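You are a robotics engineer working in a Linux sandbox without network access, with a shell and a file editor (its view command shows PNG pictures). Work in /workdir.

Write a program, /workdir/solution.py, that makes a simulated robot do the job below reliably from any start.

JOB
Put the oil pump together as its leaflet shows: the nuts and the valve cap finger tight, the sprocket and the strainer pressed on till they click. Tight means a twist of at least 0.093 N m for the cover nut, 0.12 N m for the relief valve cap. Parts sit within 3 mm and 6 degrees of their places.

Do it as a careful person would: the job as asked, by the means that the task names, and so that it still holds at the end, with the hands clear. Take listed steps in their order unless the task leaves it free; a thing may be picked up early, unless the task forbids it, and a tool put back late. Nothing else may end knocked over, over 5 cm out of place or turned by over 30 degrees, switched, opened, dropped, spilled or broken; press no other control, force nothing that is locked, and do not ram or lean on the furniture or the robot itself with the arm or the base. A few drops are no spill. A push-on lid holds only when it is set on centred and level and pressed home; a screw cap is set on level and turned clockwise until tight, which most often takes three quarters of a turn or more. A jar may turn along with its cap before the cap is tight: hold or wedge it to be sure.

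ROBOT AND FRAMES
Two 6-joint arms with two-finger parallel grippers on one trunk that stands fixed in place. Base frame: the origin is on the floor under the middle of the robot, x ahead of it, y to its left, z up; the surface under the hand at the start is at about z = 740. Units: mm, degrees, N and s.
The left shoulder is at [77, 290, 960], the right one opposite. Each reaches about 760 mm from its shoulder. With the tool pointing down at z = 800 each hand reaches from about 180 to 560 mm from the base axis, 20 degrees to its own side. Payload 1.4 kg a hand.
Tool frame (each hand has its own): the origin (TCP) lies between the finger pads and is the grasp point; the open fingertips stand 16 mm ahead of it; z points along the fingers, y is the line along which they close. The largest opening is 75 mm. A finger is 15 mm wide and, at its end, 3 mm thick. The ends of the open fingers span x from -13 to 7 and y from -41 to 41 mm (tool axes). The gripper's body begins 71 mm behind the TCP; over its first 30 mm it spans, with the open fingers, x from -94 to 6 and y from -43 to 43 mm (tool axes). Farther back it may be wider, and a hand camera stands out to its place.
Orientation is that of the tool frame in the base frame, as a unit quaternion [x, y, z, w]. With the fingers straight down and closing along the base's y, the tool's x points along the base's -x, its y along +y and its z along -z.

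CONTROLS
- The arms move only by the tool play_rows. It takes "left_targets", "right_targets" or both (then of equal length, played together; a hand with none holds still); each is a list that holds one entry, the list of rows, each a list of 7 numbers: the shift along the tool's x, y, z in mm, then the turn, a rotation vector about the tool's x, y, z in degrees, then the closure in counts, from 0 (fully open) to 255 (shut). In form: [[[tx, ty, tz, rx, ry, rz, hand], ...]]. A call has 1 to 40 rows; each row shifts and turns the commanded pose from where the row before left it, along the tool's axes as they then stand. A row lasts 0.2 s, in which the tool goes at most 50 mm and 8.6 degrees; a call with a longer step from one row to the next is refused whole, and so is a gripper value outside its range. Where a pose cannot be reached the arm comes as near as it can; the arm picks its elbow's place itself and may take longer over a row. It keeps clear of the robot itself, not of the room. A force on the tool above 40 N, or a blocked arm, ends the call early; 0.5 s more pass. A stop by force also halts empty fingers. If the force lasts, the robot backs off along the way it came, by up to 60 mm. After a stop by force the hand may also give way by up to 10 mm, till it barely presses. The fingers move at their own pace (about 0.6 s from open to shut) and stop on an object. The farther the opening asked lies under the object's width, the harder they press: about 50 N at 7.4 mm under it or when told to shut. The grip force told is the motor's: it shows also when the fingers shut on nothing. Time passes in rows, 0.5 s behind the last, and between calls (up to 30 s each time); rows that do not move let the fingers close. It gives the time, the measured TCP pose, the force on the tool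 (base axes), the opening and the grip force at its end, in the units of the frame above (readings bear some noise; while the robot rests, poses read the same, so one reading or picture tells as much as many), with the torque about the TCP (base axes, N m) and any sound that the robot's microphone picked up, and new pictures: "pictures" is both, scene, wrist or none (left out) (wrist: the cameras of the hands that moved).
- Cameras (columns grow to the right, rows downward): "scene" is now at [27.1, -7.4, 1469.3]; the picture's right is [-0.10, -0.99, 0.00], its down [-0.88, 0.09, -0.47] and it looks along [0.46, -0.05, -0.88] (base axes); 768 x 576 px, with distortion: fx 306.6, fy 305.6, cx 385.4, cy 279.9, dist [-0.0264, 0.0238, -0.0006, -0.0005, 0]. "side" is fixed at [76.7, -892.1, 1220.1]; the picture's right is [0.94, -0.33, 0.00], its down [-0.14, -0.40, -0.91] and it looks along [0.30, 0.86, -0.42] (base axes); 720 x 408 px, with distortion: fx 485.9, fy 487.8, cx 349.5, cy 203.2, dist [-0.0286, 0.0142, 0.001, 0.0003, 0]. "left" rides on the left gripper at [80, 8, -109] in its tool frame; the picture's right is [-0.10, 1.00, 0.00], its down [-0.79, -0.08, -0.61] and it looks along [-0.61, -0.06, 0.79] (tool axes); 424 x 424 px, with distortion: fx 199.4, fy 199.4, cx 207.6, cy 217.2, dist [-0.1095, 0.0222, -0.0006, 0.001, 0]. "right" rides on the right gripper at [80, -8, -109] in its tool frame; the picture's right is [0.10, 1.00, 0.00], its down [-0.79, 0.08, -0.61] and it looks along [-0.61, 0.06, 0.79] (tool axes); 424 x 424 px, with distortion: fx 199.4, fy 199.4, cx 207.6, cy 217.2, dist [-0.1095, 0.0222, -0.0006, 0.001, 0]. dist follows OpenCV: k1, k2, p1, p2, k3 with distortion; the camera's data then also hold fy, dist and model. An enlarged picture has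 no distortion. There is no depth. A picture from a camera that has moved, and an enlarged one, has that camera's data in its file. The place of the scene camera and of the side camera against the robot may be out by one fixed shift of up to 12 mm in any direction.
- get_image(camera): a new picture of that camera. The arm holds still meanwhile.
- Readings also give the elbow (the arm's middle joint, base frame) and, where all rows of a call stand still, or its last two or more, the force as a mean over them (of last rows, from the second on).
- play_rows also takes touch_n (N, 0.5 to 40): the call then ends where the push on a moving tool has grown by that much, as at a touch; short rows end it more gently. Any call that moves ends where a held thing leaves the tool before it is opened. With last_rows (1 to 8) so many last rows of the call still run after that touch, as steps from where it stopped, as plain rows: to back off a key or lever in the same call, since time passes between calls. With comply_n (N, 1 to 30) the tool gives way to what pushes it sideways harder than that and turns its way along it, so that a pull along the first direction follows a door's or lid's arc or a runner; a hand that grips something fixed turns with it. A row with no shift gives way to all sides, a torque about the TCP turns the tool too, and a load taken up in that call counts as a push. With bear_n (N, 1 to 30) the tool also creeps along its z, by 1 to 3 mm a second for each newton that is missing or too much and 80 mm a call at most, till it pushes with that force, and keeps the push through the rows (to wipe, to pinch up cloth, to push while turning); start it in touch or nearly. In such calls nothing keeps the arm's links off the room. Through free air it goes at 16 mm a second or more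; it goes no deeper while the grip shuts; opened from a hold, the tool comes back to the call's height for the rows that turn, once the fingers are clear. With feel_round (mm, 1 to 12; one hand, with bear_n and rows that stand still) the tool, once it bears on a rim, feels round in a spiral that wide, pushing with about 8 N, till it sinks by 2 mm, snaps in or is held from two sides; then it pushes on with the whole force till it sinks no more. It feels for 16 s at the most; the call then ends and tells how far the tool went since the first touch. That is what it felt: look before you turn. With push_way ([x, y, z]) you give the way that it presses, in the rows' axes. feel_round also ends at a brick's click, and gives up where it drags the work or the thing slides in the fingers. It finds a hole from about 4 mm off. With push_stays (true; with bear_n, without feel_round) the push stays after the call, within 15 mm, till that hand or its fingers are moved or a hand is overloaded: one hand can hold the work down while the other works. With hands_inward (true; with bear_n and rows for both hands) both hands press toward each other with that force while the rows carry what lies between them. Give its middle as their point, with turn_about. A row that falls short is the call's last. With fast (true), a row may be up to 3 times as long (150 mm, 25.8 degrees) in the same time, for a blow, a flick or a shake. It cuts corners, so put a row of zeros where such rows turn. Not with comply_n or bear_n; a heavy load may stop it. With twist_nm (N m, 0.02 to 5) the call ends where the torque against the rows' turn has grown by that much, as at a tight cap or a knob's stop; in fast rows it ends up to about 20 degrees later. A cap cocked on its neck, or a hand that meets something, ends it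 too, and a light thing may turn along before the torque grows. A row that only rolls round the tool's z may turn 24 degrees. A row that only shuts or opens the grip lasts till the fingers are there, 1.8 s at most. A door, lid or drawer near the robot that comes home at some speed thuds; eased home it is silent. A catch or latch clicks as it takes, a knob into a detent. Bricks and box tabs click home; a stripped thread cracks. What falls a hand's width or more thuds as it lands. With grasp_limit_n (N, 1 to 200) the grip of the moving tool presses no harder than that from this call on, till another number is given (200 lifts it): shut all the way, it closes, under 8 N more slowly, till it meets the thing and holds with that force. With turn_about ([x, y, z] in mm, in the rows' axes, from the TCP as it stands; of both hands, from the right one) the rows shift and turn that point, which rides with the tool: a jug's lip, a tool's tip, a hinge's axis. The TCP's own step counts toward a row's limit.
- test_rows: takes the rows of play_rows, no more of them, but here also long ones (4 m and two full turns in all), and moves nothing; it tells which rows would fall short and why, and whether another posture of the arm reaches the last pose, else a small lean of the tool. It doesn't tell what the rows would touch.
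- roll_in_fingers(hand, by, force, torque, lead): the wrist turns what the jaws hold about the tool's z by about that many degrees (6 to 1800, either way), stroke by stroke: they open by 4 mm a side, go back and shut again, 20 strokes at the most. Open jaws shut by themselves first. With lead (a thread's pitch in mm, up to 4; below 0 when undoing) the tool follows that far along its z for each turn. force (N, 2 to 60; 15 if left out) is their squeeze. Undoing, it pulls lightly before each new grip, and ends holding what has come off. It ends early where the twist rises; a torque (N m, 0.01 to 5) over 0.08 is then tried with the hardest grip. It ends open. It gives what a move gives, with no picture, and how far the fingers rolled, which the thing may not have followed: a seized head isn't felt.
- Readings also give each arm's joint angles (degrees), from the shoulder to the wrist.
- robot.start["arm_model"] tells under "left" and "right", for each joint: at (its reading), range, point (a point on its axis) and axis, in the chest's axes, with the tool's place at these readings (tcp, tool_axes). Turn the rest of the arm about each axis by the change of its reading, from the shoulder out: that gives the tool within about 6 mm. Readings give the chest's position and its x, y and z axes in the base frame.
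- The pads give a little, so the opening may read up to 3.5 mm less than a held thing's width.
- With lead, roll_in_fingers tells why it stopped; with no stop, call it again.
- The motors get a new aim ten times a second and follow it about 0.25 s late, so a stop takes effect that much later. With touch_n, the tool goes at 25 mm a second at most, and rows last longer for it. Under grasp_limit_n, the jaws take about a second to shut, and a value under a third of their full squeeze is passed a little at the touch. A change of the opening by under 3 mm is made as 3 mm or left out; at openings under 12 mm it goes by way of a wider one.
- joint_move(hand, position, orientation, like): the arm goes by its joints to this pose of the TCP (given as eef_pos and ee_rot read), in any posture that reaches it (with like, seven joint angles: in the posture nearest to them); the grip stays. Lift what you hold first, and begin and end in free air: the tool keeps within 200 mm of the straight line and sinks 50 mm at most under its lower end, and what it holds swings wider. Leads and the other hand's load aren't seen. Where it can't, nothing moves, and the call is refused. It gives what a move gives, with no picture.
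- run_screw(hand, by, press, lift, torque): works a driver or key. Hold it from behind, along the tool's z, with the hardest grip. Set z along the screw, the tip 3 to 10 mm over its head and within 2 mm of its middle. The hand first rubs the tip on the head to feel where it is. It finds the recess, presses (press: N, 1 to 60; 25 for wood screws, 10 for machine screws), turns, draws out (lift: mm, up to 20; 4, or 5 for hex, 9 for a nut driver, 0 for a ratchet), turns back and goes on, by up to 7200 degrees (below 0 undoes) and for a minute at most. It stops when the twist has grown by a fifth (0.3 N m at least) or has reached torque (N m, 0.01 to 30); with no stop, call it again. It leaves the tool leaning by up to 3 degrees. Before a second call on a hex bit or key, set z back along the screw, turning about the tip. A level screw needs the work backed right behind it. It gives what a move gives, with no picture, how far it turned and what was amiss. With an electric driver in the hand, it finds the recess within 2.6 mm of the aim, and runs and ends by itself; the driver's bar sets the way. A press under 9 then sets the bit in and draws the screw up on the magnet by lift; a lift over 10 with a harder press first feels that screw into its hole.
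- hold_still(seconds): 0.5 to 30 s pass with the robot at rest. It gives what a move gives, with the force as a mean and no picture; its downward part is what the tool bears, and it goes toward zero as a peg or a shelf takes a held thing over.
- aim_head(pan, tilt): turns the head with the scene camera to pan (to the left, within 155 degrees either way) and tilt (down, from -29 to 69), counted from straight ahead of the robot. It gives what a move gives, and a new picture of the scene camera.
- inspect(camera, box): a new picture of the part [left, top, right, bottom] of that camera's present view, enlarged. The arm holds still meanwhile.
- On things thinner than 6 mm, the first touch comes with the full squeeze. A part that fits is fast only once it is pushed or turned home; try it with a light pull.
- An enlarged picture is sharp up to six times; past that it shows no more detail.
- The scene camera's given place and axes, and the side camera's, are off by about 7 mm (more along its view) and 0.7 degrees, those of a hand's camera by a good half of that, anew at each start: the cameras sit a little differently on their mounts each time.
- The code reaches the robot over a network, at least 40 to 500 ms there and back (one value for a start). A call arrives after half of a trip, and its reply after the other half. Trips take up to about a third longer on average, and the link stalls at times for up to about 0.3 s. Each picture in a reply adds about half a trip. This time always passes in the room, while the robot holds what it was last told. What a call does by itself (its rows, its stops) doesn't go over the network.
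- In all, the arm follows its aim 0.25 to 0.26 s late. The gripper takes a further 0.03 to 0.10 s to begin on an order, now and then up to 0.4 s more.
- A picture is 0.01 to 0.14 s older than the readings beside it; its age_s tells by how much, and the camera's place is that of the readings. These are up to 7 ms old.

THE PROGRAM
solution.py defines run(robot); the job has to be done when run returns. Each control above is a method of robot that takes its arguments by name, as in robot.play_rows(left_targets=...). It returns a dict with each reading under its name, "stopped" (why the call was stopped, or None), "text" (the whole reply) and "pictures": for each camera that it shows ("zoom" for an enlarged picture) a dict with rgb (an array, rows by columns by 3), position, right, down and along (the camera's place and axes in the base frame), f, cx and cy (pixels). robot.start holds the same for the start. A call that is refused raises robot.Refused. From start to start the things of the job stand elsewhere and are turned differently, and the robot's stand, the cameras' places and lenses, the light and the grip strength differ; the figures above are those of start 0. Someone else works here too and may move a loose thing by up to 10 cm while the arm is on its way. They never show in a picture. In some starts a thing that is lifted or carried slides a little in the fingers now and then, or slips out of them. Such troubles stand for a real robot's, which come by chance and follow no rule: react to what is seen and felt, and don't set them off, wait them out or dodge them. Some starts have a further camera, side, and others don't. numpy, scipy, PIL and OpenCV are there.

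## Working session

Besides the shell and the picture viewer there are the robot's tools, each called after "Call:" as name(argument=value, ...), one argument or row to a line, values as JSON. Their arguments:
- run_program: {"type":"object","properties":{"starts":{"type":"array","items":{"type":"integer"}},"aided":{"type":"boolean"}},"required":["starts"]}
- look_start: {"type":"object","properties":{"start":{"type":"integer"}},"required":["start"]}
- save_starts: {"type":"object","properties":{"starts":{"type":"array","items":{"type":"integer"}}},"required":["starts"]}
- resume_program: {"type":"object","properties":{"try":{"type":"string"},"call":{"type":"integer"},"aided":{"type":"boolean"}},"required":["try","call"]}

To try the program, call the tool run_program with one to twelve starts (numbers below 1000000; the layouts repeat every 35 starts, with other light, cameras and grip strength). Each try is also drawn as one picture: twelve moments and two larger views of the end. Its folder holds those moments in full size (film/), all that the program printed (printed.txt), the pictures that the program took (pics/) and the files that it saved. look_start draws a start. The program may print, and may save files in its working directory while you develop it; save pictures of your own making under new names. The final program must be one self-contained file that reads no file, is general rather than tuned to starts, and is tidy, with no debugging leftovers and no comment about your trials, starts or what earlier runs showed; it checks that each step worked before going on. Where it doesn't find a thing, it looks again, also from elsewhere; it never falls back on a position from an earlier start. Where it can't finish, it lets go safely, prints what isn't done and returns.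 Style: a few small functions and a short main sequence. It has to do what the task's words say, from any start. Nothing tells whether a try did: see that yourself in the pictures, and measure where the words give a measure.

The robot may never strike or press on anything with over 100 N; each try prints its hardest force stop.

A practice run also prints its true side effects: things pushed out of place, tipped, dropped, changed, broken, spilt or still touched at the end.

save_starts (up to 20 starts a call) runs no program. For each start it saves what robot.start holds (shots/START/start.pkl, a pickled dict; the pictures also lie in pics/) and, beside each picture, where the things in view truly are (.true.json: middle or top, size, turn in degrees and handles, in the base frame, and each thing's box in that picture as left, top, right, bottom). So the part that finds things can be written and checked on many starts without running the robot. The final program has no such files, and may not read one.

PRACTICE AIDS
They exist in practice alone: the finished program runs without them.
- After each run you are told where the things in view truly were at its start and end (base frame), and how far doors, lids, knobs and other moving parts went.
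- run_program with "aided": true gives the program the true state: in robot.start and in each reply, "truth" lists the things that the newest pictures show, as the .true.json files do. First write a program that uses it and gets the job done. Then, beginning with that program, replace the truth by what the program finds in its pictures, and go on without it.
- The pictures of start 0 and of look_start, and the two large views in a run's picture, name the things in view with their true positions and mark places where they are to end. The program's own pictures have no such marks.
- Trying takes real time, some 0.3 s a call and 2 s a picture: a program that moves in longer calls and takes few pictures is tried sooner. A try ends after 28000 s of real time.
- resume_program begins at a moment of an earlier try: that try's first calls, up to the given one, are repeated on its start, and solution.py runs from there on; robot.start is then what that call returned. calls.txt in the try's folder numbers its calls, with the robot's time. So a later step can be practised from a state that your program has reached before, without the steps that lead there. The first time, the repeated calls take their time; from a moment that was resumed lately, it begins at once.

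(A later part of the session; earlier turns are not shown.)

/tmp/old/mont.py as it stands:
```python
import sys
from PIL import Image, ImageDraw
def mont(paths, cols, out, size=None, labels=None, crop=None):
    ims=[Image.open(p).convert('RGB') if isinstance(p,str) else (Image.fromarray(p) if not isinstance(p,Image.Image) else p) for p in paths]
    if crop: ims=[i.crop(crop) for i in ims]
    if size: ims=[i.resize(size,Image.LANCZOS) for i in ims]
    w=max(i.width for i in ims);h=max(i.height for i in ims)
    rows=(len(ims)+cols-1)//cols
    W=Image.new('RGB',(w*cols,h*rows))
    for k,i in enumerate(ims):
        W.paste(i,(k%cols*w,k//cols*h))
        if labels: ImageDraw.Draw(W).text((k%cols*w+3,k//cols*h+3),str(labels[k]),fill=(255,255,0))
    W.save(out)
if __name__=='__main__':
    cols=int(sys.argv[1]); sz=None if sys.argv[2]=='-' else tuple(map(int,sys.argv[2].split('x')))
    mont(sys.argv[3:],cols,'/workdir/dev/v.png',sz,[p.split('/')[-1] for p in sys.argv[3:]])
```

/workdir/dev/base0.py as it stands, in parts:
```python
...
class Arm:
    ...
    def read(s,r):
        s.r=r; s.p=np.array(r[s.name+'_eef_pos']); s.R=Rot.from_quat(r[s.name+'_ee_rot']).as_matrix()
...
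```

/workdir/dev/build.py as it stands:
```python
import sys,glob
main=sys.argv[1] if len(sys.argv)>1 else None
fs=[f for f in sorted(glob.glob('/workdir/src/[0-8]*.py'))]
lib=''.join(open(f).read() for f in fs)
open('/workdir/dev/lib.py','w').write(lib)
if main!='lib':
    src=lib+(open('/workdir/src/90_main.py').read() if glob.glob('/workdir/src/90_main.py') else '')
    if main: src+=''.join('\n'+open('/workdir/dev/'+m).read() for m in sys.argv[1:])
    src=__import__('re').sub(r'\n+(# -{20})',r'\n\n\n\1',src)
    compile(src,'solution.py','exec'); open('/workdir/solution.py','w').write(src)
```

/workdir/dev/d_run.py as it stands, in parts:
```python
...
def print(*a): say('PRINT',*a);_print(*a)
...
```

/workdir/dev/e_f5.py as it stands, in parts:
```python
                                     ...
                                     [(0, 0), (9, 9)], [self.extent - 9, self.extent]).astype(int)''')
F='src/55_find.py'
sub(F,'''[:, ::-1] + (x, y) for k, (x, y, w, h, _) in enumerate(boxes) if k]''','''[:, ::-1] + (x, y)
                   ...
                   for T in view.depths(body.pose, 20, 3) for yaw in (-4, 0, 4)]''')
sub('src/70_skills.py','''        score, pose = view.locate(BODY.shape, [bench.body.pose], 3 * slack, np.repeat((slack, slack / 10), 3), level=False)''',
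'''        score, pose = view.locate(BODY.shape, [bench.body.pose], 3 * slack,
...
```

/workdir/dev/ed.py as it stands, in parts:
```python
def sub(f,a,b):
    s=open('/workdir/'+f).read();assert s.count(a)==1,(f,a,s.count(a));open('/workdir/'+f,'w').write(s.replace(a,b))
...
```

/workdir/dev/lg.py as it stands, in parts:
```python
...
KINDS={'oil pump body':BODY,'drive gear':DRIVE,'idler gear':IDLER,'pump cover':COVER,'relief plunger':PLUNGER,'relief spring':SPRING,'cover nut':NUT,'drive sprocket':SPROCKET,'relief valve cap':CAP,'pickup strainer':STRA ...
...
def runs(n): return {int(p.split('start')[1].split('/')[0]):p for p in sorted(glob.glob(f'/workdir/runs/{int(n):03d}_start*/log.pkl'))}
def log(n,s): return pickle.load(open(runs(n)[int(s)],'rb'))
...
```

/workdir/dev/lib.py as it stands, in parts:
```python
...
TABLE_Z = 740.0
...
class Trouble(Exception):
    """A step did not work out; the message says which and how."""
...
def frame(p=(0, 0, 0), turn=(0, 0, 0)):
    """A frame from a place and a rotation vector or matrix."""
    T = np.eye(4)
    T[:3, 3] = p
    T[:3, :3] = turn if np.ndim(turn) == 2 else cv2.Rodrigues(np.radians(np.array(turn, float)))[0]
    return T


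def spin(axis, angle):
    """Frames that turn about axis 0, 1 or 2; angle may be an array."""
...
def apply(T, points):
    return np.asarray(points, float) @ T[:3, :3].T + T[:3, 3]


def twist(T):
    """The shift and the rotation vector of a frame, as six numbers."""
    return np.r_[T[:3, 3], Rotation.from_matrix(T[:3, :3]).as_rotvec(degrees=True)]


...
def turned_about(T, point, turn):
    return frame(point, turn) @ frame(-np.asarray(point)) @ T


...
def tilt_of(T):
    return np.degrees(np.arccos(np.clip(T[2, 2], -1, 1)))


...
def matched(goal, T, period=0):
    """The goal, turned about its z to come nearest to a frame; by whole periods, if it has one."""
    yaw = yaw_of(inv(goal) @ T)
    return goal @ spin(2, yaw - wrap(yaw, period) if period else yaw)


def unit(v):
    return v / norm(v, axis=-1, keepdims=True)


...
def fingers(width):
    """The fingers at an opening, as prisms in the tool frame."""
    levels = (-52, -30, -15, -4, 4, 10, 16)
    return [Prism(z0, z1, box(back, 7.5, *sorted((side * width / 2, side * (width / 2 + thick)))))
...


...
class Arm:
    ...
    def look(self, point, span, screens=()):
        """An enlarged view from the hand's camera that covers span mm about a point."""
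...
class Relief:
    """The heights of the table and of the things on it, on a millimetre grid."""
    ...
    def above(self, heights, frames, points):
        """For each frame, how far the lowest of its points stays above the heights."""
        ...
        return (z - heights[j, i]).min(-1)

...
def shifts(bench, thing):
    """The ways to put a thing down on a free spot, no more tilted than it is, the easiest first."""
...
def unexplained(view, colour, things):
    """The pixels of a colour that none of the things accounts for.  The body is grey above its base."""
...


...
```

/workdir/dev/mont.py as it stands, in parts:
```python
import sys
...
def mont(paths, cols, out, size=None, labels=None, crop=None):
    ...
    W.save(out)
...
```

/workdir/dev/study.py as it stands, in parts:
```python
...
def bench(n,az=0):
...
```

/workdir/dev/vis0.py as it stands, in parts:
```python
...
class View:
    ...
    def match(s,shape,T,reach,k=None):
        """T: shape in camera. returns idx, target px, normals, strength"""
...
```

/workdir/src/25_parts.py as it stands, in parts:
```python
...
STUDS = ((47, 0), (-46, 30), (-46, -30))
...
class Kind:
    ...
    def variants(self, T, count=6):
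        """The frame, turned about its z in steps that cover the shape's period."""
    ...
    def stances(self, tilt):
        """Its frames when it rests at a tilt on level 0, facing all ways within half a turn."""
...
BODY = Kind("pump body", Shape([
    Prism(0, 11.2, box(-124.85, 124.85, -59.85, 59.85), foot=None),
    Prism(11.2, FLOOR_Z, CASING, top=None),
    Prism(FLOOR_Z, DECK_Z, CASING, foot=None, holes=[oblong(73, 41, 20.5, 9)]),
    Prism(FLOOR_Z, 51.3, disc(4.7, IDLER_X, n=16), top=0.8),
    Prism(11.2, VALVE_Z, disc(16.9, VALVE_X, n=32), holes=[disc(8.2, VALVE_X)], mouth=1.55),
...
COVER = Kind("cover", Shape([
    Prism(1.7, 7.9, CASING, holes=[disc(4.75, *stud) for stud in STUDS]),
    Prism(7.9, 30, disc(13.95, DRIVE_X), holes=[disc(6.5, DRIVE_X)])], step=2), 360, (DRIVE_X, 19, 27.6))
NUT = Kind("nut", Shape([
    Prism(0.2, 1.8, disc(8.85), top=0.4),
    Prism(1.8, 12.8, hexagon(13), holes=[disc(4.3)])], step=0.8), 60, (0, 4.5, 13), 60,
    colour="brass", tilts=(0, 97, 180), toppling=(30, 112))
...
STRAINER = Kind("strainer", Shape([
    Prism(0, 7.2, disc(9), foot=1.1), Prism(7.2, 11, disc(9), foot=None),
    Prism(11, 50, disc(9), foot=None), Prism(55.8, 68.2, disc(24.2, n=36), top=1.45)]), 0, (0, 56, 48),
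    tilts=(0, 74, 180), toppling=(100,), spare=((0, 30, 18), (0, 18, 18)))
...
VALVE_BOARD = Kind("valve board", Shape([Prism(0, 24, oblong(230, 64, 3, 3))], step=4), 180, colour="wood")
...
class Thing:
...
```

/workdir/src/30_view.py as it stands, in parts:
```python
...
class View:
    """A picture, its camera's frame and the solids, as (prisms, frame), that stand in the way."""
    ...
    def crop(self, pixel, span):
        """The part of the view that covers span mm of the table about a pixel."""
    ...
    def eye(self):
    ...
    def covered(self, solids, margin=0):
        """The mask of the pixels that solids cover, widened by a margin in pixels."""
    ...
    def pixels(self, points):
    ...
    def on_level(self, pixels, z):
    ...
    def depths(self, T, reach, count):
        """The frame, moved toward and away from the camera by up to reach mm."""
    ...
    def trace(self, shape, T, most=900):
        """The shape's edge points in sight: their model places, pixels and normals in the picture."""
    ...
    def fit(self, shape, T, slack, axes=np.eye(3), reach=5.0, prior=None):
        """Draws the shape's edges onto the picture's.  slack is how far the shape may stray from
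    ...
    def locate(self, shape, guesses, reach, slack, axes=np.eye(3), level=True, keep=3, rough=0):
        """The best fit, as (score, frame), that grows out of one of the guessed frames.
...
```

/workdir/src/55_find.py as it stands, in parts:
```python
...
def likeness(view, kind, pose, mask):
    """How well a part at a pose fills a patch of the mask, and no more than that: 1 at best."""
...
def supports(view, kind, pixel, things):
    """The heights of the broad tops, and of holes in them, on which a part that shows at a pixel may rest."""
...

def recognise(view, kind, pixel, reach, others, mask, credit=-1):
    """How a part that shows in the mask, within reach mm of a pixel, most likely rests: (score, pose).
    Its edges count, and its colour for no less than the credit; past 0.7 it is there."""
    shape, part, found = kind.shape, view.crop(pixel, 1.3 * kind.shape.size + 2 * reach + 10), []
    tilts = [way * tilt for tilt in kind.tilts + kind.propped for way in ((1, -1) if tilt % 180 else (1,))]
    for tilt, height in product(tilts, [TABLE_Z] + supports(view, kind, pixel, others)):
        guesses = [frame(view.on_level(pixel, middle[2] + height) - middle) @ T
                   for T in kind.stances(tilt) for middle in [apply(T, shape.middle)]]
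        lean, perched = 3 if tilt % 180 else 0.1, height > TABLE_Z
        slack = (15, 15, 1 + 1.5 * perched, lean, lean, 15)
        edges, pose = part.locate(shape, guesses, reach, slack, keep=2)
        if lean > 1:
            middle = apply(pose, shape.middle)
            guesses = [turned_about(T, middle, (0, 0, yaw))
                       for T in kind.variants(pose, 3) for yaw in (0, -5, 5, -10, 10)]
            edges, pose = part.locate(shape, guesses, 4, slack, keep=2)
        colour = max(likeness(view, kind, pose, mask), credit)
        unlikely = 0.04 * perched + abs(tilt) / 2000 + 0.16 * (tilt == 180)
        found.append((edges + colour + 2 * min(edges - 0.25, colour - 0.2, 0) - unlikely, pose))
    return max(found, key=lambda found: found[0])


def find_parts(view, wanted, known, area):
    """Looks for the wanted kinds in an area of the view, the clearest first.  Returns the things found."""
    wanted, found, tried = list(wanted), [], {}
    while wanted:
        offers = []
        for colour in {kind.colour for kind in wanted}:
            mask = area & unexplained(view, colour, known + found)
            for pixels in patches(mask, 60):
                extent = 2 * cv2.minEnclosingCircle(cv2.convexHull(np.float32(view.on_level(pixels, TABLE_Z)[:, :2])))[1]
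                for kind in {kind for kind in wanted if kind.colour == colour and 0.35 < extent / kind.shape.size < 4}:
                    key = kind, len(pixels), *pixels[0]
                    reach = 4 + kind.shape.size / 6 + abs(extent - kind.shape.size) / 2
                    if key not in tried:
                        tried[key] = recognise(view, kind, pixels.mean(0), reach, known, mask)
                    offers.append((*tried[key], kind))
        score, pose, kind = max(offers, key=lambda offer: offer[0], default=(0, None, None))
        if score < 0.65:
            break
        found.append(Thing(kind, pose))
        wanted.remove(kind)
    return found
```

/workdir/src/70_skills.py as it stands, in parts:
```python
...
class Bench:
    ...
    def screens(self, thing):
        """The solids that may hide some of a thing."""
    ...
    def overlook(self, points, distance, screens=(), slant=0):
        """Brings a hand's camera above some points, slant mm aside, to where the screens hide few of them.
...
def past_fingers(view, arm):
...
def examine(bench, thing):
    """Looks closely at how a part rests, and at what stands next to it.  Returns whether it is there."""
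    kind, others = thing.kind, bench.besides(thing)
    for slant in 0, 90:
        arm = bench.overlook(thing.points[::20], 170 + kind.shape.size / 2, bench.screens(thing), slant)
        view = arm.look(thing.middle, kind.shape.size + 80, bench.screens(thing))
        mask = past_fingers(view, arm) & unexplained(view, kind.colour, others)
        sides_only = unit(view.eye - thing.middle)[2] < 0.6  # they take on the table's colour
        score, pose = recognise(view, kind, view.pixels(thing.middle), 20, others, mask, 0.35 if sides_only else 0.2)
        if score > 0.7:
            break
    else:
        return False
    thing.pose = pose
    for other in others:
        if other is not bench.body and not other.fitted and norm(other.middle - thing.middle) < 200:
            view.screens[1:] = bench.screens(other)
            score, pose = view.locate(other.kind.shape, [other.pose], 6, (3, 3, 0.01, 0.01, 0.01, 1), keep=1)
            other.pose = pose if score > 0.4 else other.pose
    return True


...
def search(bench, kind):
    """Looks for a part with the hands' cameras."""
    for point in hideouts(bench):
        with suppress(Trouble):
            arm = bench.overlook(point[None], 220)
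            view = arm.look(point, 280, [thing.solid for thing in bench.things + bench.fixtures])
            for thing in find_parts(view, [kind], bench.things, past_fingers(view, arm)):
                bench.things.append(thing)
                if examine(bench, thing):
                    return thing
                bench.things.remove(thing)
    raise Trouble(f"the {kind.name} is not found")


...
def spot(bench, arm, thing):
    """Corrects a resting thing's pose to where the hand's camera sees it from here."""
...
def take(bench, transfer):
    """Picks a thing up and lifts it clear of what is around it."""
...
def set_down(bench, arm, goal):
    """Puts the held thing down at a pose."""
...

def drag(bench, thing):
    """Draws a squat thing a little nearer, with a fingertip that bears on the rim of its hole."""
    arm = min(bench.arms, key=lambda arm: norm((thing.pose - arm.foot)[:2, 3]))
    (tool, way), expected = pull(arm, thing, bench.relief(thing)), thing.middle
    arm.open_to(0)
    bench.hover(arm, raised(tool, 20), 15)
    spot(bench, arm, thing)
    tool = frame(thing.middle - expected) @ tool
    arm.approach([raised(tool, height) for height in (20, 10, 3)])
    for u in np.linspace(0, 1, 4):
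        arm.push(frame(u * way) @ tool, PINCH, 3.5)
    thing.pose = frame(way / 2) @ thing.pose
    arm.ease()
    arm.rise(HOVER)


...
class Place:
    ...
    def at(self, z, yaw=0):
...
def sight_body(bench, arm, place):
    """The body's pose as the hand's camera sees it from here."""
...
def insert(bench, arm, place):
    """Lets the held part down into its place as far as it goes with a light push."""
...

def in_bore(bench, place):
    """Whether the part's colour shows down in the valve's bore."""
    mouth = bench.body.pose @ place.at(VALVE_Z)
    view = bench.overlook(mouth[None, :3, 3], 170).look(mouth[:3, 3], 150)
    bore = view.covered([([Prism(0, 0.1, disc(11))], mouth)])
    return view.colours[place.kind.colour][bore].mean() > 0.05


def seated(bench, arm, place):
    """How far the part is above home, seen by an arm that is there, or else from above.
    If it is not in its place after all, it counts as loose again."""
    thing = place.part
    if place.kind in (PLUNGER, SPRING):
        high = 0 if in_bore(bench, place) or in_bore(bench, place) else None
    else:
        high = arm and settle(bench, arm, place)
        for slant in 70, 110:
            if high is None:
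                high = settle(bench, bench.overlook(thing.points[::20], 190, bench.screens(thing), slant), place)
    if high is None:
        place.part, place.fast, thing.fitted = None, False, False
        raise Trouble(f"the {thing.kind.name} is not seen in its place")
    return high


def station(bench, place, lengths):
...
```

View /workdir/dev/v.png

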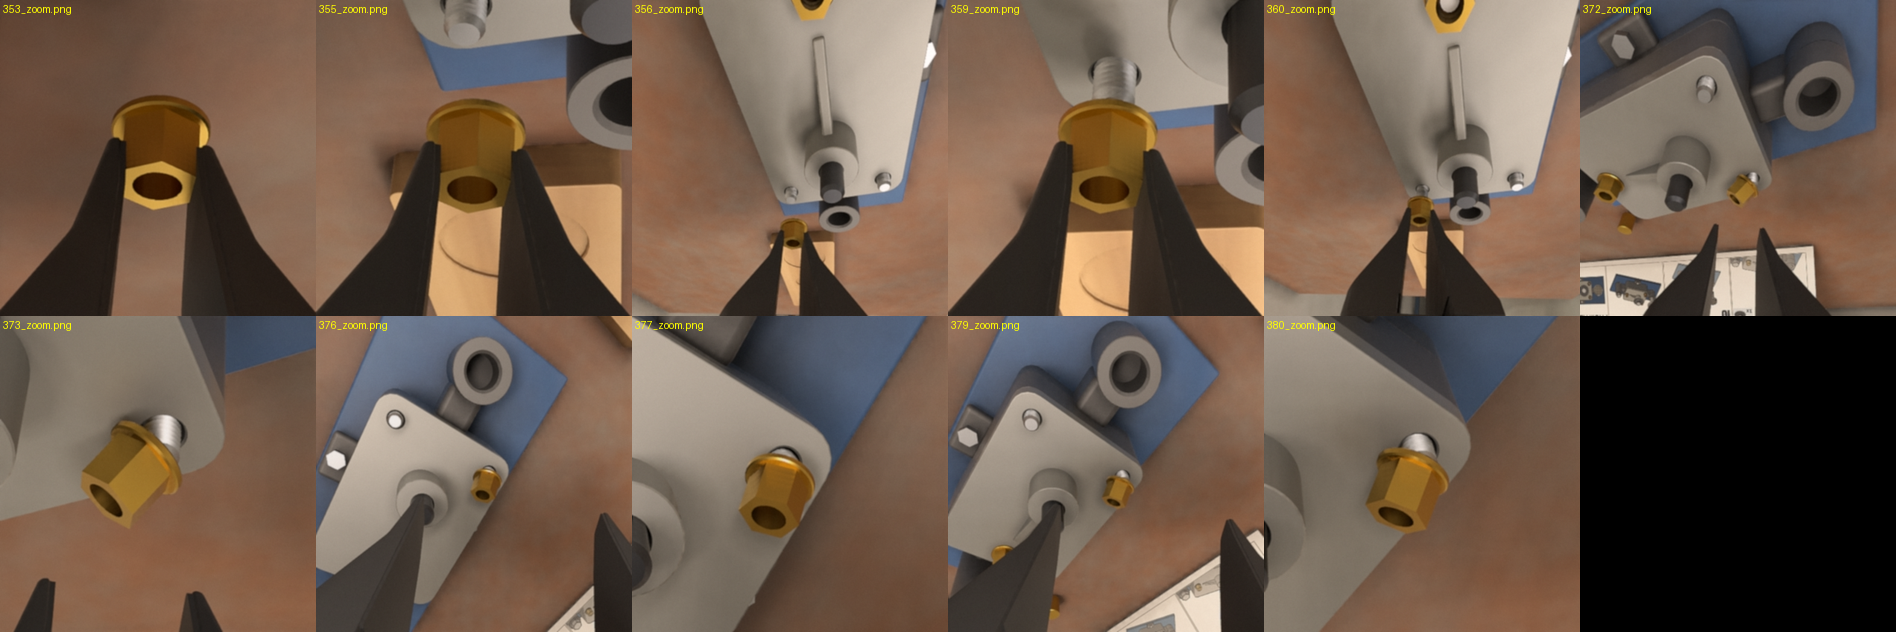

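```bash
cd /workdir/dev; export OPENBLAS_NUM_THREADS=1; ls ../runs/*/log.pkl | sed 's/.*runs.//;s/_.*//' | uniq -c | tr '\n' ' '; cat > t_drop.py <<'EOF'
from lg import *
for n in range(12,35):
  for s in runs(n):
    try: L=log(n,s)
    except Exception: continue
    O=[(i,e['truth']) for i,e in enumerate(L) if e['tag']=='overview' and e.get('truth')]
    if len(O)<2: continue
    body=[t for t in O[0][1] if t['name']=='oil pump body']
    if not body: continue
    B=inv(frame((*body[0]['centre'][:2],0),(0,0,body[0]['yaw'])))
    seen=[(t['name'],np.array(t['centre'])) for t in O[0][1]]
    for i,tr in O[1:]:
        last=[e['text'] for e in L[:i] if e['tag']=='say' and 'Attempt' in e['text']][-1:]
        for t in tr:
            K=KINDS.get(t['name']);c=np.array(t['centre'])
            if not K or not K.grip or any(nm==t['name'] and norm(c-p)<6 for nm,p in seen): continue
            seen.append((t['name'],c));b=apply(B,c)
            onbody=abs(b[0])<135 and abs(b[1])<70
            if onbody and t['tilt']<3 and any(np.hypot(b[0]-x,b[1]-y)<3 for x,y in [(-16,0),(16,0),(0,0),(94,0),(-92,0),*STUDS]): continue
            odd=min(abs(t['tilt']-x) for x in K.tilts+K.propped)>5
            slip=last and ('left the tool' in last[0] or 'in the hand' in last[0] or 'in its place' in last[0])
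            if odd or onbody or slip: print(n,s,i,K.name,'tilt',t['tilt'],'z',c[2],'BODY %s'%b[:2] if onbody else '','ODD'*odd,'slip'*bool(slip))
EOF
python3 t_drop.py
```

```text
      1 004       4 005       2 006       2 007      12 008       1 010       3 011       2 012       2 013       4 014       1 015       8 016       8 017       6 018      11 019      11 020      11 021      12 022      12 024      12 028       6 029       6 030       4 031      12 032      12 033      12 034 Traceback (most recent call last):
  File "/workdir/dev/t_drop.py", line 6, in <module>
    O=[(i,e['truth']) for i,e in enumerate(L) if e['tag']=='overview' and e.get('truth')]
                                                 ~^^^^^^^
TypeError: tuple indices must be integers or slices, not str
```

```bash
cd /workdir/dev; export OPENBLAS_NUM_THREADS=1; sed -i 's/range(12,35)/range(16,35)/' t_drop.py; python3 t_drop.py
```

```text
18 47 90 drive gear tilt 90 z 759.0   slip
18 47 135 drive gear tilt 94 z 758.0   slip
19 79 152 cover tilt 0 z 755.0   slip
21 116 1024 idler gear tilt 180 z 779.0 BODY [16.  -0.3] ODD 
21 65 695 valve cap tilt 93 z 753.0  ODD slip
21 68 250 drive gear tilt 77 z 792.0 BODY [ 6.5 -6.6] ODD 
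22 109 157 cover tilt 0 z 755.0   slip
24 112 1058 valve cap tilt 0 z 750.0   slip
24 136 861 spring tilt 180 z 792.0 BODY [95.3  2. ] ODD slip
24 136 861 sprocket tilt 32 z 762.0   slip
28 160 116 idler gear tilt 180 z 753.0  ODD slip
28 160 186 idler gear tilt 180 z 779.0 BODY [16.  -0.6] ODD slip
28 160 186 cover tilt 0 z 755.0   slip
32 455 138 idler gear tilt 0 z 753.0   slip
32 460 155 cover tilt 0 z 755.0   slip
32 460 1036 strainer tilt 74 z 757.0   slip
32 461 186 cover tilt 0 z 755.0   slip
32 461 1048 strainer tilt 74 z 757.0   slip
32 466 220 cover tilt 0 z 755.0   slip
33 470 1375 strainer tilt 75 z 757.0   slip
34 484 155 cover tilt 0 z 755.0   slip
34 486 728 spring tilt 90 z 747.0   slip
34 486 858 valve cap tilt 0 z 750.0   slip
34 487 118 idler gear tilt 90 z 759.0   slip
```

```bash
cd /workdir/dev; export OPENBLAS_NUM_THREADS=1; cp -r ../src /tmp/src_v1; cat > e_f6.py <<'EOF'
from ed import *
F='src/55_find.py'
src=open('/workdir/'+F).read()
a=src.index('def recognise(');b=src.index('def find_parts(')
new='''def resting(view, kind, tilts, pixel, reach, others, mask, credit):
    """Yields (score, pose) for the likeliest way in which a part rests at each tilt on each support."""
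    shape, part = kind.shape, view.crop(pixel, 1.3 * kind.shape.size + 2 * reach + 10)
    tilts = [way * tilt for tilt in tilts for way in ((1, -1) if tilt % 180 else (1,))]
    for tilt, height in product(tilts, [TABLE_Z] + supports(view, kind, pixel, others)):
        guesses = [frame(view.on_level(pixel, middle[2] + height) - middle) @ T
                   for T in kind.stances(tilt) for middle in [apply(T, shape.middle)]]
        lean, perched = 3 if tilt % 180 else 0.1, height > TABLE_Z
        slack = (15, 15, 1 + 1.5 * perched, lean, lean, 15)
        edges, pose = part.locate(shape, guesses, reach, slack, keep=2)
        if lean > 1:
            middle = apply(pose, shape.middle)
            guesses = [turned_about(T, middle, (0, 0, yaw))
                       for T in kind.variants(pose, 3) for yaw in (0, -5, 5, -10, 10)]
            edges, pose = part.locate(shape, guesses, 4, slack, keep=2)
        colour = max(likeness(view, kind, pose, mask), credit)
        unlikely = 0.04 * perched + abs(tilt) / 2000 + 0.16 * (tilt == 180)
        yield edges + colour + 2 * min(edges - 0.25, colour - 0.2, 0) - unlikely, pose


def leans(relief, kind, pose):
    """Whether a part at a pose has something to lean on."""
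    points = apply(pose, kind.shape.points)
    return relief.above(relief.near, np.eye(4), points[points[:, 2] > points[:, 2].min() + 5]) < 3


def recognise(view, kind, pixel, reach, others, mask, credit=-1, thorough=False):
    """How a part that shows in the mask, within reach mm of a pixel, most likely rests: (score, pose).
    Its edges count, and its colour for no less than the credit; past 0.7 it is there.
    A thorough look also tries how it might lean on the others, if no usual way fits well."""
    evidence = pixel, reach, others, mask, credit
    found = list(resting(view, kind, kind.tilts + kind.propped, *evidence))
    if thorough and 0.2 < max(score for score, _ in found) < 1.15:
        relief = Relief(others)
        found += [(score - 0.15, pose) for score, pose in resting(view, kind, range(12, 130, 12), *evidence)
                  if leans(relief, kind, pose)]
    return max(found, key=lambda found: found[0])


'''
open('/workdir/'+F,'w').write(src[:a]+new+src[b:])
sub(F,'def find_parts(view, wanted, known, area):','def find_parts(view, wanted, known, area, thorough=False):')
sub(F,'reach, known, mask)\n','reach, known, mask, -1, thorough)\n')
S='src/70_skills.py'
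sub(S,'''        sides_only = unit(view.eye - thing.middle)[2] < 0.6  # they take on the table's colour
        score, pose = recognise(view, kind, view.pixels(thing.middle), 20, others, mask, 0.35 if sides_only else 0.2)
''','''        credit = 0.35 if unit(view.eye - thing.middle)[2] < 0.6 else 0.2  # its sides take on the table's colour
        score, pose = recognise(view, kind, view.pixels(thing.middle), 20, others, mask, credit, True)
''')
sub(S,'find_parts(view, [kind], bench.things, past_fingers(view, arm))','find_parts(view, [kind], bench.things, past_fingers(view, arm), True)')
sub(S,'''def in_bore(bench, place):''','''def cocked(bench, place, thing):
    """Whether a part is seen leaning on the start of its thread.  If so, its pose is corrected."""
    start = bench.body.pose @ place.at(place.release)
    arm = bench.overlook(apply(start, thing.kind.shape.points[::20]), 170, bench.screens(thing), 70)
    start = sight_body(bench, arm, place) @ place.at(place.release)
    view = arm.look(start[:3, 3], 2 * thing.kind.shape.size + 10, bench.screens(thing))
    guesses = [T for way, lean in product(spin(2, np.arange(0, 360, 30)), spin(1, (12, 24, 36)))
               for T in thing.kind.variants(start @ way @ lean, 3)]
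    score, thing.pose = view.locate(thing.kind.shape, guesses, 4, (2, 2, 1, 6, 6, 15), keep=8)
    return score > 0.45 and tilt_of(thing.pose) > 6


def in_bore(bench, place):''')
sub(S,'''    If it is not in its place after all, it counts as loose again."""''','''    If it is not in its place after all, it counts as loose again; if it is cocked, it is taken off."""''')
sub(S,'''thing.fitted = None, False, False
''','''thing.fitted = None, False, False
        for transfer in shifts(bench, thing)[:1] if place.lead and cocked(bench, place, thing) else []:
            take(bench, transfer)
            set_down(bench, transfer.arm, matched(transfer.goal, transfer.goal @ transfer.grasp @ thing.held))
''')
EOF
python3 e_f6.py; python3 build.py lib; cat > t_cock.py <<'EOF'
from lg import *
import json,time
from PIL import Image
def load(run,i):
    p=json.load(open(f'/workdir/runs/{run}/pics/{i:03d}_zoom.json'));p['rgb']=np.array(Image.open(f'/workdir/runs/{run}/pics/{i:03d}_zoom.png').convert('RGB'));return View(p)
def draw(v,items,size=380):
    k=size/v.rgb.shape[1];im=cv2.resize(v.rgb,None,fx=k,fy=k,interpolation=cv2.INTER_CUBIC)
    for sh,T in items:
        for p in v.trace(sh,T,500)[1]: cv2.circle(im,tuple(int(round(c)) for c in ((p+.5)*k-.5)*8),5,(0,255,0),-1,cv2.LINE_AA,3)
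    return im
def fix(v,shape,T):
    G=[turned_about(X,apply(T,shape.middle),(0,0,y)) for X in v.depths(T,20,3) for y in (-4,0,4)]
    s,P=v.locate(shape,G,40,(25,25,25,6,6,6),level=False,rough=25);s,P=v.fit(shape,P,(5,5,5,3,3,3));v.camera=T@inv(P)@v.camera;return s
if __name__=='__main__':
    B=frame((452,-24,740),(0,0,-85));ims=[];R='035_start729'
    for i,stud in ((372,1),(376,1),(379,1),(336,0),(329,0)):
        w,v=load(R,i),load(R,i+1);w.screens=[(COVER.shape.prisms,B@frame((0,0,52)))];s=fix(w,BODY.shape,B);v.camera=w.camera
        v.screens=[(BODY.shape.prisms,B)]+w.screens
        start=B@frame((*STUDS[stud],67));t0=time.time()
        G=[T for way,lean in product(spin(2,np.arange(0,360,30)),spin(1,(12,24,36))) for T in NUT.variants(start@way@lean,3)]
        sc,P=v.locate(NUT.shape,G,4,(2,2,1,6,6,15),keep=8)
        print(i,'body %.2f'%s,'nut %.2f'%sc,twist(inv(start)@P),'tilt %.0f'%tilt_of(P),'%.1fs'%(time.time()-t0));ims.append(draw(v,[(NUT.shape,P)]))
    mont(ims,5,'v.png')
EOF
python3 t_cock.py
```

```text
372 body 0.57 nut 0.70 [ 2.1 -0.7 -1.2  1.7 39.5 -4.5] tilt 40 0.4s
376 body 0.51 nut 0.71 [ 2.3 -0.4 -1.   1.9 39.5 -4.7] tilt 40 0.4s
379 body 0.52 nut 0.73 [ 2.1 -0.4 -0.9  1.8 39.6 -4.5] tilt 40 0.4s
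336 body 0.61 nut 0.44 [ -0.6  -3.4  -1.3   3.4   3.2 -38.9] tilt 5 0.4s
329 body 0.49 nut 0.43 [ 2.5 -1.8 -1.5  1.9  6.  23.9] tilt 6 0.4s
```

View /workdir/dev/v.png

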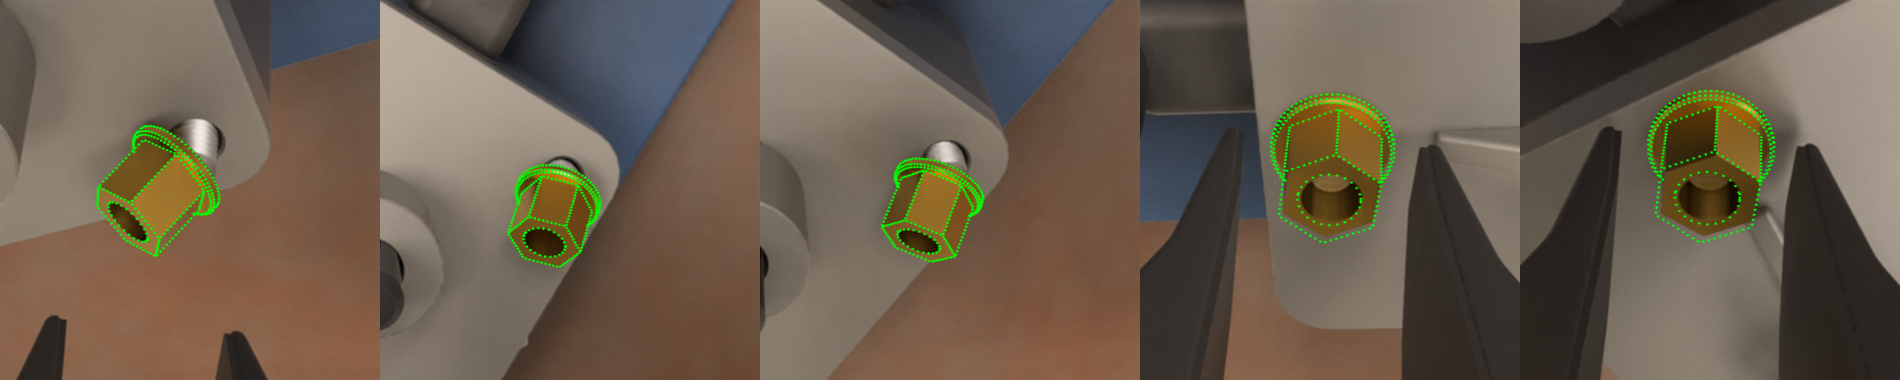

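```bash
cd /workdir/dev; export OPENBLAS_NUM_THREADS=1; cat > e_f7.py <<'EOF'
from ed import *
S='src/70_skills.py'
sub(S,'spin(1, (12, 24, 36))','spin(1, (14, 28, 42))')
sub(S,'score > 0.45 and tilt_of(thing.pose) > 6','score > 0.5 and tilt_of(thing.pose) > 8')
sub(S,'''        place.part, place.fast, thing.fitted = None, False, False
        for transfer in shifts(bench, thing)[:1] if place.lead and cocked(bench, place, thing) else []:
            take(bench, transfer)
            set_down(bench, transfer.arm, matched(transfer.goal, transfer.goal @ transfer.grasp @ thing.held))
''','''        if place.lead and cocked(bench, place, thing):
            put_aside(bench, thing)
        place.part, place.fast, thing.fitted = None, False, False
''')
sub(S,'''def drag(bench, thing):''','''def put_aside(bench, thing):
    """Moves a thing to a free spot."""
    for transfer in shifts(bench, thing)[:1]:
        take(bench, transfer)
        return set_down(bench, transfer.arm, matched(transfer.goal, transfer.goal @ transfer.grasp @ thing.held))
    raise Trouble(f"no way was found to take the {thing.kind.name} away")


def drag(bench, thing):''')
EOF
python3 e_f7.py; python3 build.py lib; cd ../runs/035_start723; ls pics/*scene.png | sed 's/pics.//;s/_.*//' | sort -n | tr '\n' ' '; python3 - <<'EOF'
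import json,glob,numpy as np,sys
sys.path.insert(0,'/workdir/dev');from mont import mont
out=[]
for f in sorted(glob.glob('pics/*_zoom.json'),key=lambda f:int(f[5:].split('_')[0])):
    i=int(f[5:].split('_')[0]);p=json.load(open(f))
    if i>770 and p['position'][2]<1200:
        d=np.array((438,-195,768))-p['position'];z=d@p['along'];u=p['f']*(d@p['right'])/z+p['cx'];v=p['f']*(d@p['down'])/z+p['cy']
        if z>0 and 100<u<324 and 100<v<324: out.append(f[:-4]+'png')
print(len(out));mont(out[:18],6,'/workdir/dev/v.png',(300,300),[o[5:] for o in out[:18]])
EOF
```

```text
000 006 197 799 823 956 986 1015 1041 1167 25
```

View /workdir/dev/v.png

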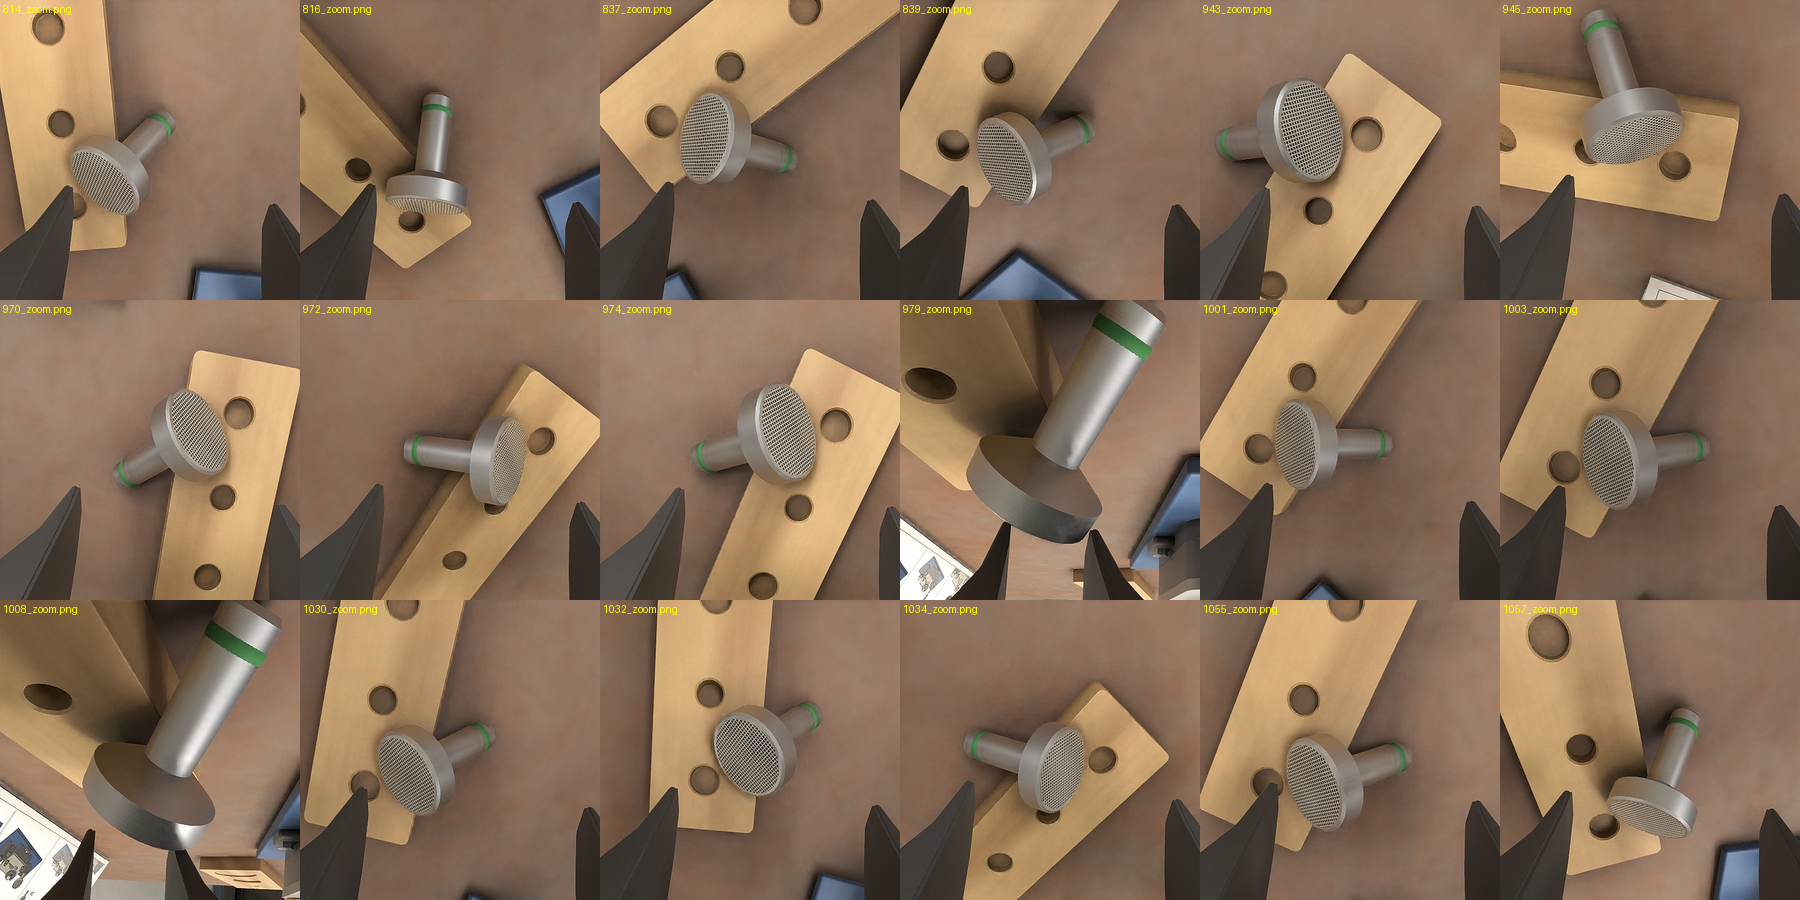

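```bash
cd /workdir/dev; export OPENBLAS_NUM_THREADS=1; cat > t_lean.py <<'EOF'
from t_cock import *
R='035_start723';VB=Thing(VALVE_BOARD,frame((478,-270,740),(0,0,-90)));c=np.array((438,-195,768.));ims=[]
for i in (814,816,837,839,943,945,970,972,974,1001,1030,1057):
    v=load(R,i)
    # swing the camera so that the board fits
    s,P=v.locate(VB.kind.shape,[VB.pose],30,(20,20,2,.5,.5,5),rough=20);v.camera=VB.pose@inv(P)@v.camera
    mask=unexplained(v,'grey',[VB])&(v.rgb.mean(2)>80);out=[]
    for th in (False,True):
        t0=time.time();sc,T=recognise(v,STRAINER,v.pixels(c),20,[VB],mask,0.2,th);out.append('%.2f tilt %3.0f %s %.1fs'%(sc,tilt_of(T),apply(T,STRAINER.shape.middle)-c,time.time()-t0))
    print(i,'board %.2f'%s,*out,sep=' | ');ims.append(draw(v,[(STRAINER.shape,T),(VB.kind.shape,VB.pose)],300))
mont(ims,6,'v.png')
EOF
python3 t_lean.py
```

```text
814 | board 0.44 | 0.44 tilt  77 [-4.   5.1 14.6] 0.7s | 0.87 tilt  47 [ -8.8 -25.5  -0. ] 6.8s
816 | board 0.23 | 0.35 tilt  75 [ 32.7   7.6 -10.3] 0.8s | 0.35 tilt  75 [ 32.7   7.6 -10.3] 7.2s
837 | board 0.32 | 0.58 tilt 180 [ 9.6 12.7 29.6] 0.8s | 0.78 tilt  37 [-3.3 -0.5  3.1] 7.1s
839 | board 0.27 | 0.43 tilt  73 [ 10.   13.2 -10.2] 0.8s | 0.53 tilt  58 [ -7.  -24.1  -4.2] 6.9s
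943 | board 0.54 | 0.64 tilt 180 [ 8.8 -7.6 19.7] 0.8s | 1.13 tilt  46 [ -6.4 -20.   -3.2] 7.1s
945 | board 0.50 | 0.84 tilt  73 [ -1.7 -23.8 -11.2] 0.3s | 0.97 tilt  47 [-10.4 -22.   -0.5] 2.4s
970 | board 0.56 | 0.45 tilt  75 [  8.5  -2.3 -10. ] 0.8s | 0.80 tilt  47 [ -4.7 -22.1   1.3] 6.7s
972 | board 0.62 | 0.54 tilt  73 [ 26.7 -13.9 -10.2] 0.3s | 0.59 tilt  59 [22.5 -9.1 -3.8] 2.5s
974 | board 0.54 | 0.46 tilt  75 [  7.3 -24.2 -11. ] 0.9s | 1.05 tilt  47 [ -5.3 -20.8  -2.6] 7.4s
1001 | board 0.24 | 0.43 tilt  77 [ -5.4 -27.2 -10.1] 0.8s | 0.58 tilt  95 [ -5.4 -25.4  -0.2] 7.3s
1030 | board 0.45 | 0.57 tilt 180 [12.9 -9.6  5.9] 0.8s | 0.67 tilt  58 [ -6.5 -22.8  -4.7] 7.5s
1057 | board 0.53 | 0.46 tilt  67 [ -2.3 -14.7 -10.2] 0.9s | 0.59 tilt  48 [ -4.2 -24.4   0.6] 7.1s
```

View /workdir/dev/v.png

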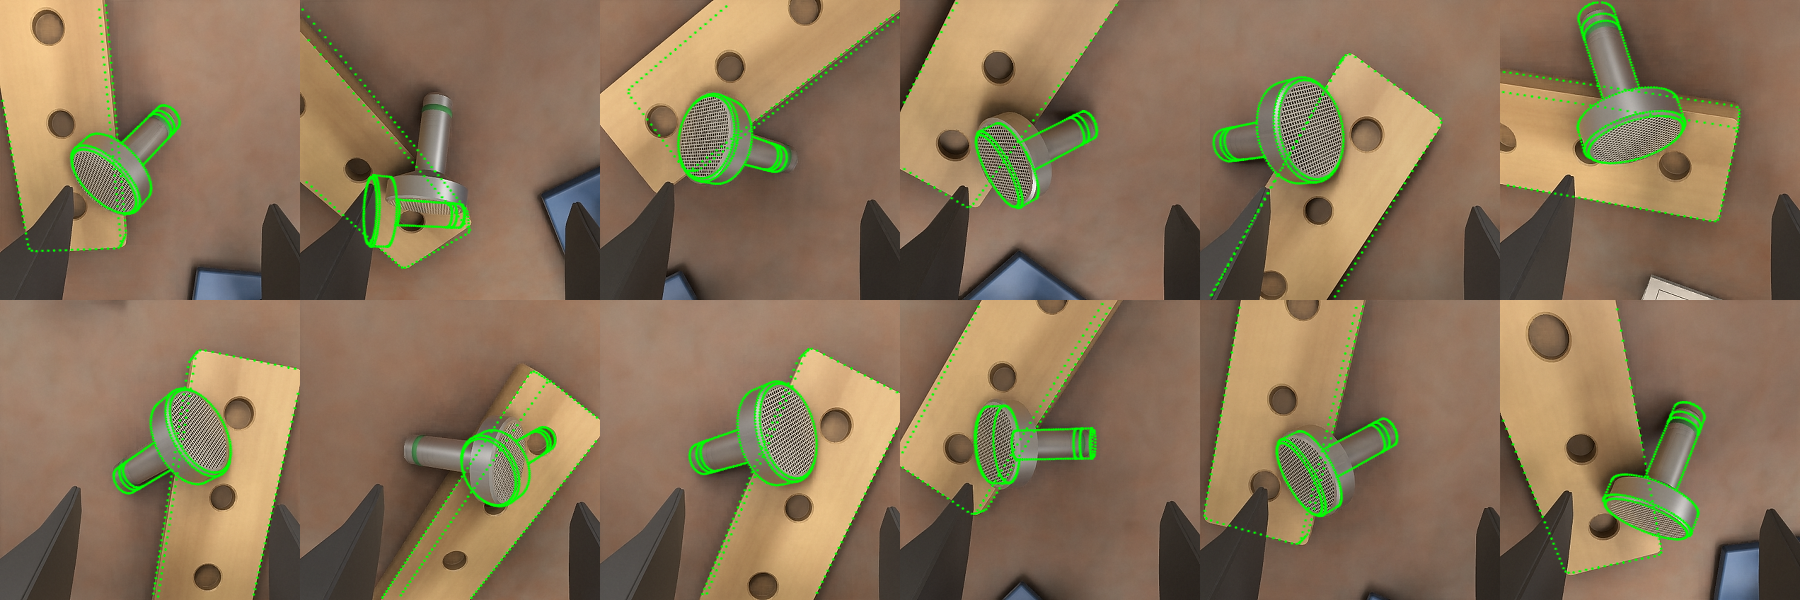

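```bash
cd /workdir/dev; export OPENBLAS_NUM_THREADS=1; sed -i 's/(score - 0.15, pose)/(score - 0.1, pose)/' ../src/55_find.py; python3 build.py lib; cat > t_reg.py <<'EOF'
from lb import *
import time,re
N={v:k for k,v in KINDS.items()}
cnt=0;tot=0
for n in map(int,sys.argv[1:]):
  for s in runs(n):
    L=log(n,s);B=None
    for i,e in enumerate(L):
        if e['tag']=='bench': B=e
        if e['tag']=='look' and e['by'][-1]=='examine' and i+1<len(L) and L[i+1]['tag']=='say':
            m=re.match(r'\s+recognised (.*?) (-?\d\.\d\d) ',L[i+1]['text'])
            if not m: continue
            tot+=1
            if not 0.2<float(m[2])<1.15: continue
            K=BYNAME[m[1]];v=view(e);things=[Thing(BYNAME[nm],T,f) for nm,T,f in B['things']]
            px=v.extent/2;c=[t for t in things if t.kind is K and not t.fitted]
            t=min(c,key=lambda t:norm(v.pixels(t.middle)-px)) if c else None
            if t is None or norm(v.pixels(t.middle)-px)>150: continue
            others=[o for o in things if o is not t]
            mask=~v.covered([(fingers(e['w']),e['pose'])],8)&unexplained(v,K.colour,others);cr=0.35 if unit(v.eye-t.middle)[2]<0.6 else 0.2
            a=recognise(v,K,v.pixels(t.middle),20,others,mask,cr);b=recognise(v,K,v.pixels(t.middle),20,others,mask,cr,True);cnt+=1
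            if b[0]>a[0]: print(n,s,i,K.name,'logged',m[2],'%.2f tilt %.0f -> %.2f tilt %.0f'%(a[0],tilt_of(a[1]),b[0],tilt_of(b[1])),'moved',b[1][:3,3]-a[1][:3,3],flush=True)
print(cnt,'of',tot)
EOF
(timeout 550 python3 t_reg.py 32 33 > /tmp/r1.txt 2>&1 &  timeout 550 python3 t_reg.py 34 28 29 30 > /tmp/r2.txt 2>&1; wait); cat /tmp/r1.txt /tmp/r2.txt
```

```text
32 471 222 idler gear logged 1.10 1.11 tilt 0 -> 1.15 tilt 12 moved [ 4.4 -2.2  1.2]
32 471 243 idler gear logged 1.08 1.08 tilt 0 -> 1.12 tilt 14 moved [ 4.5 -3.5  2.4]
33 458 131 cover logged 0.33 0.31 tilt 0 -> 0.82 tilt 61 moved [12.8 16.5 50.3]
33 468 850 strainer logged 0.98 0.98 tilt 75 -> 1.01 tilt 75 moved [-1.4 -1.5  0.6]
54 of 387
34 480 134 cover logged 0.99 0.99 tilt 0 -> 1.08 tilt 26 moved [-0.7  3.6 22.3]
34 481 755 valve cap logged 0.49 0.57 tilt 0 -> 0.59 tilt 74 moved [ 31.2 -11.7  11.4]
34 481 758 valve cap logged 0.60 0.57 tilt 105 -> 0.75 tilt 62 moved [-18.3 -17.5  -5.9]
29 166 1032 strainer logged 1.02 1.02 tilt 74 -> 1.08 tilt 74 moved [-2.   2.2 -0.3]
```

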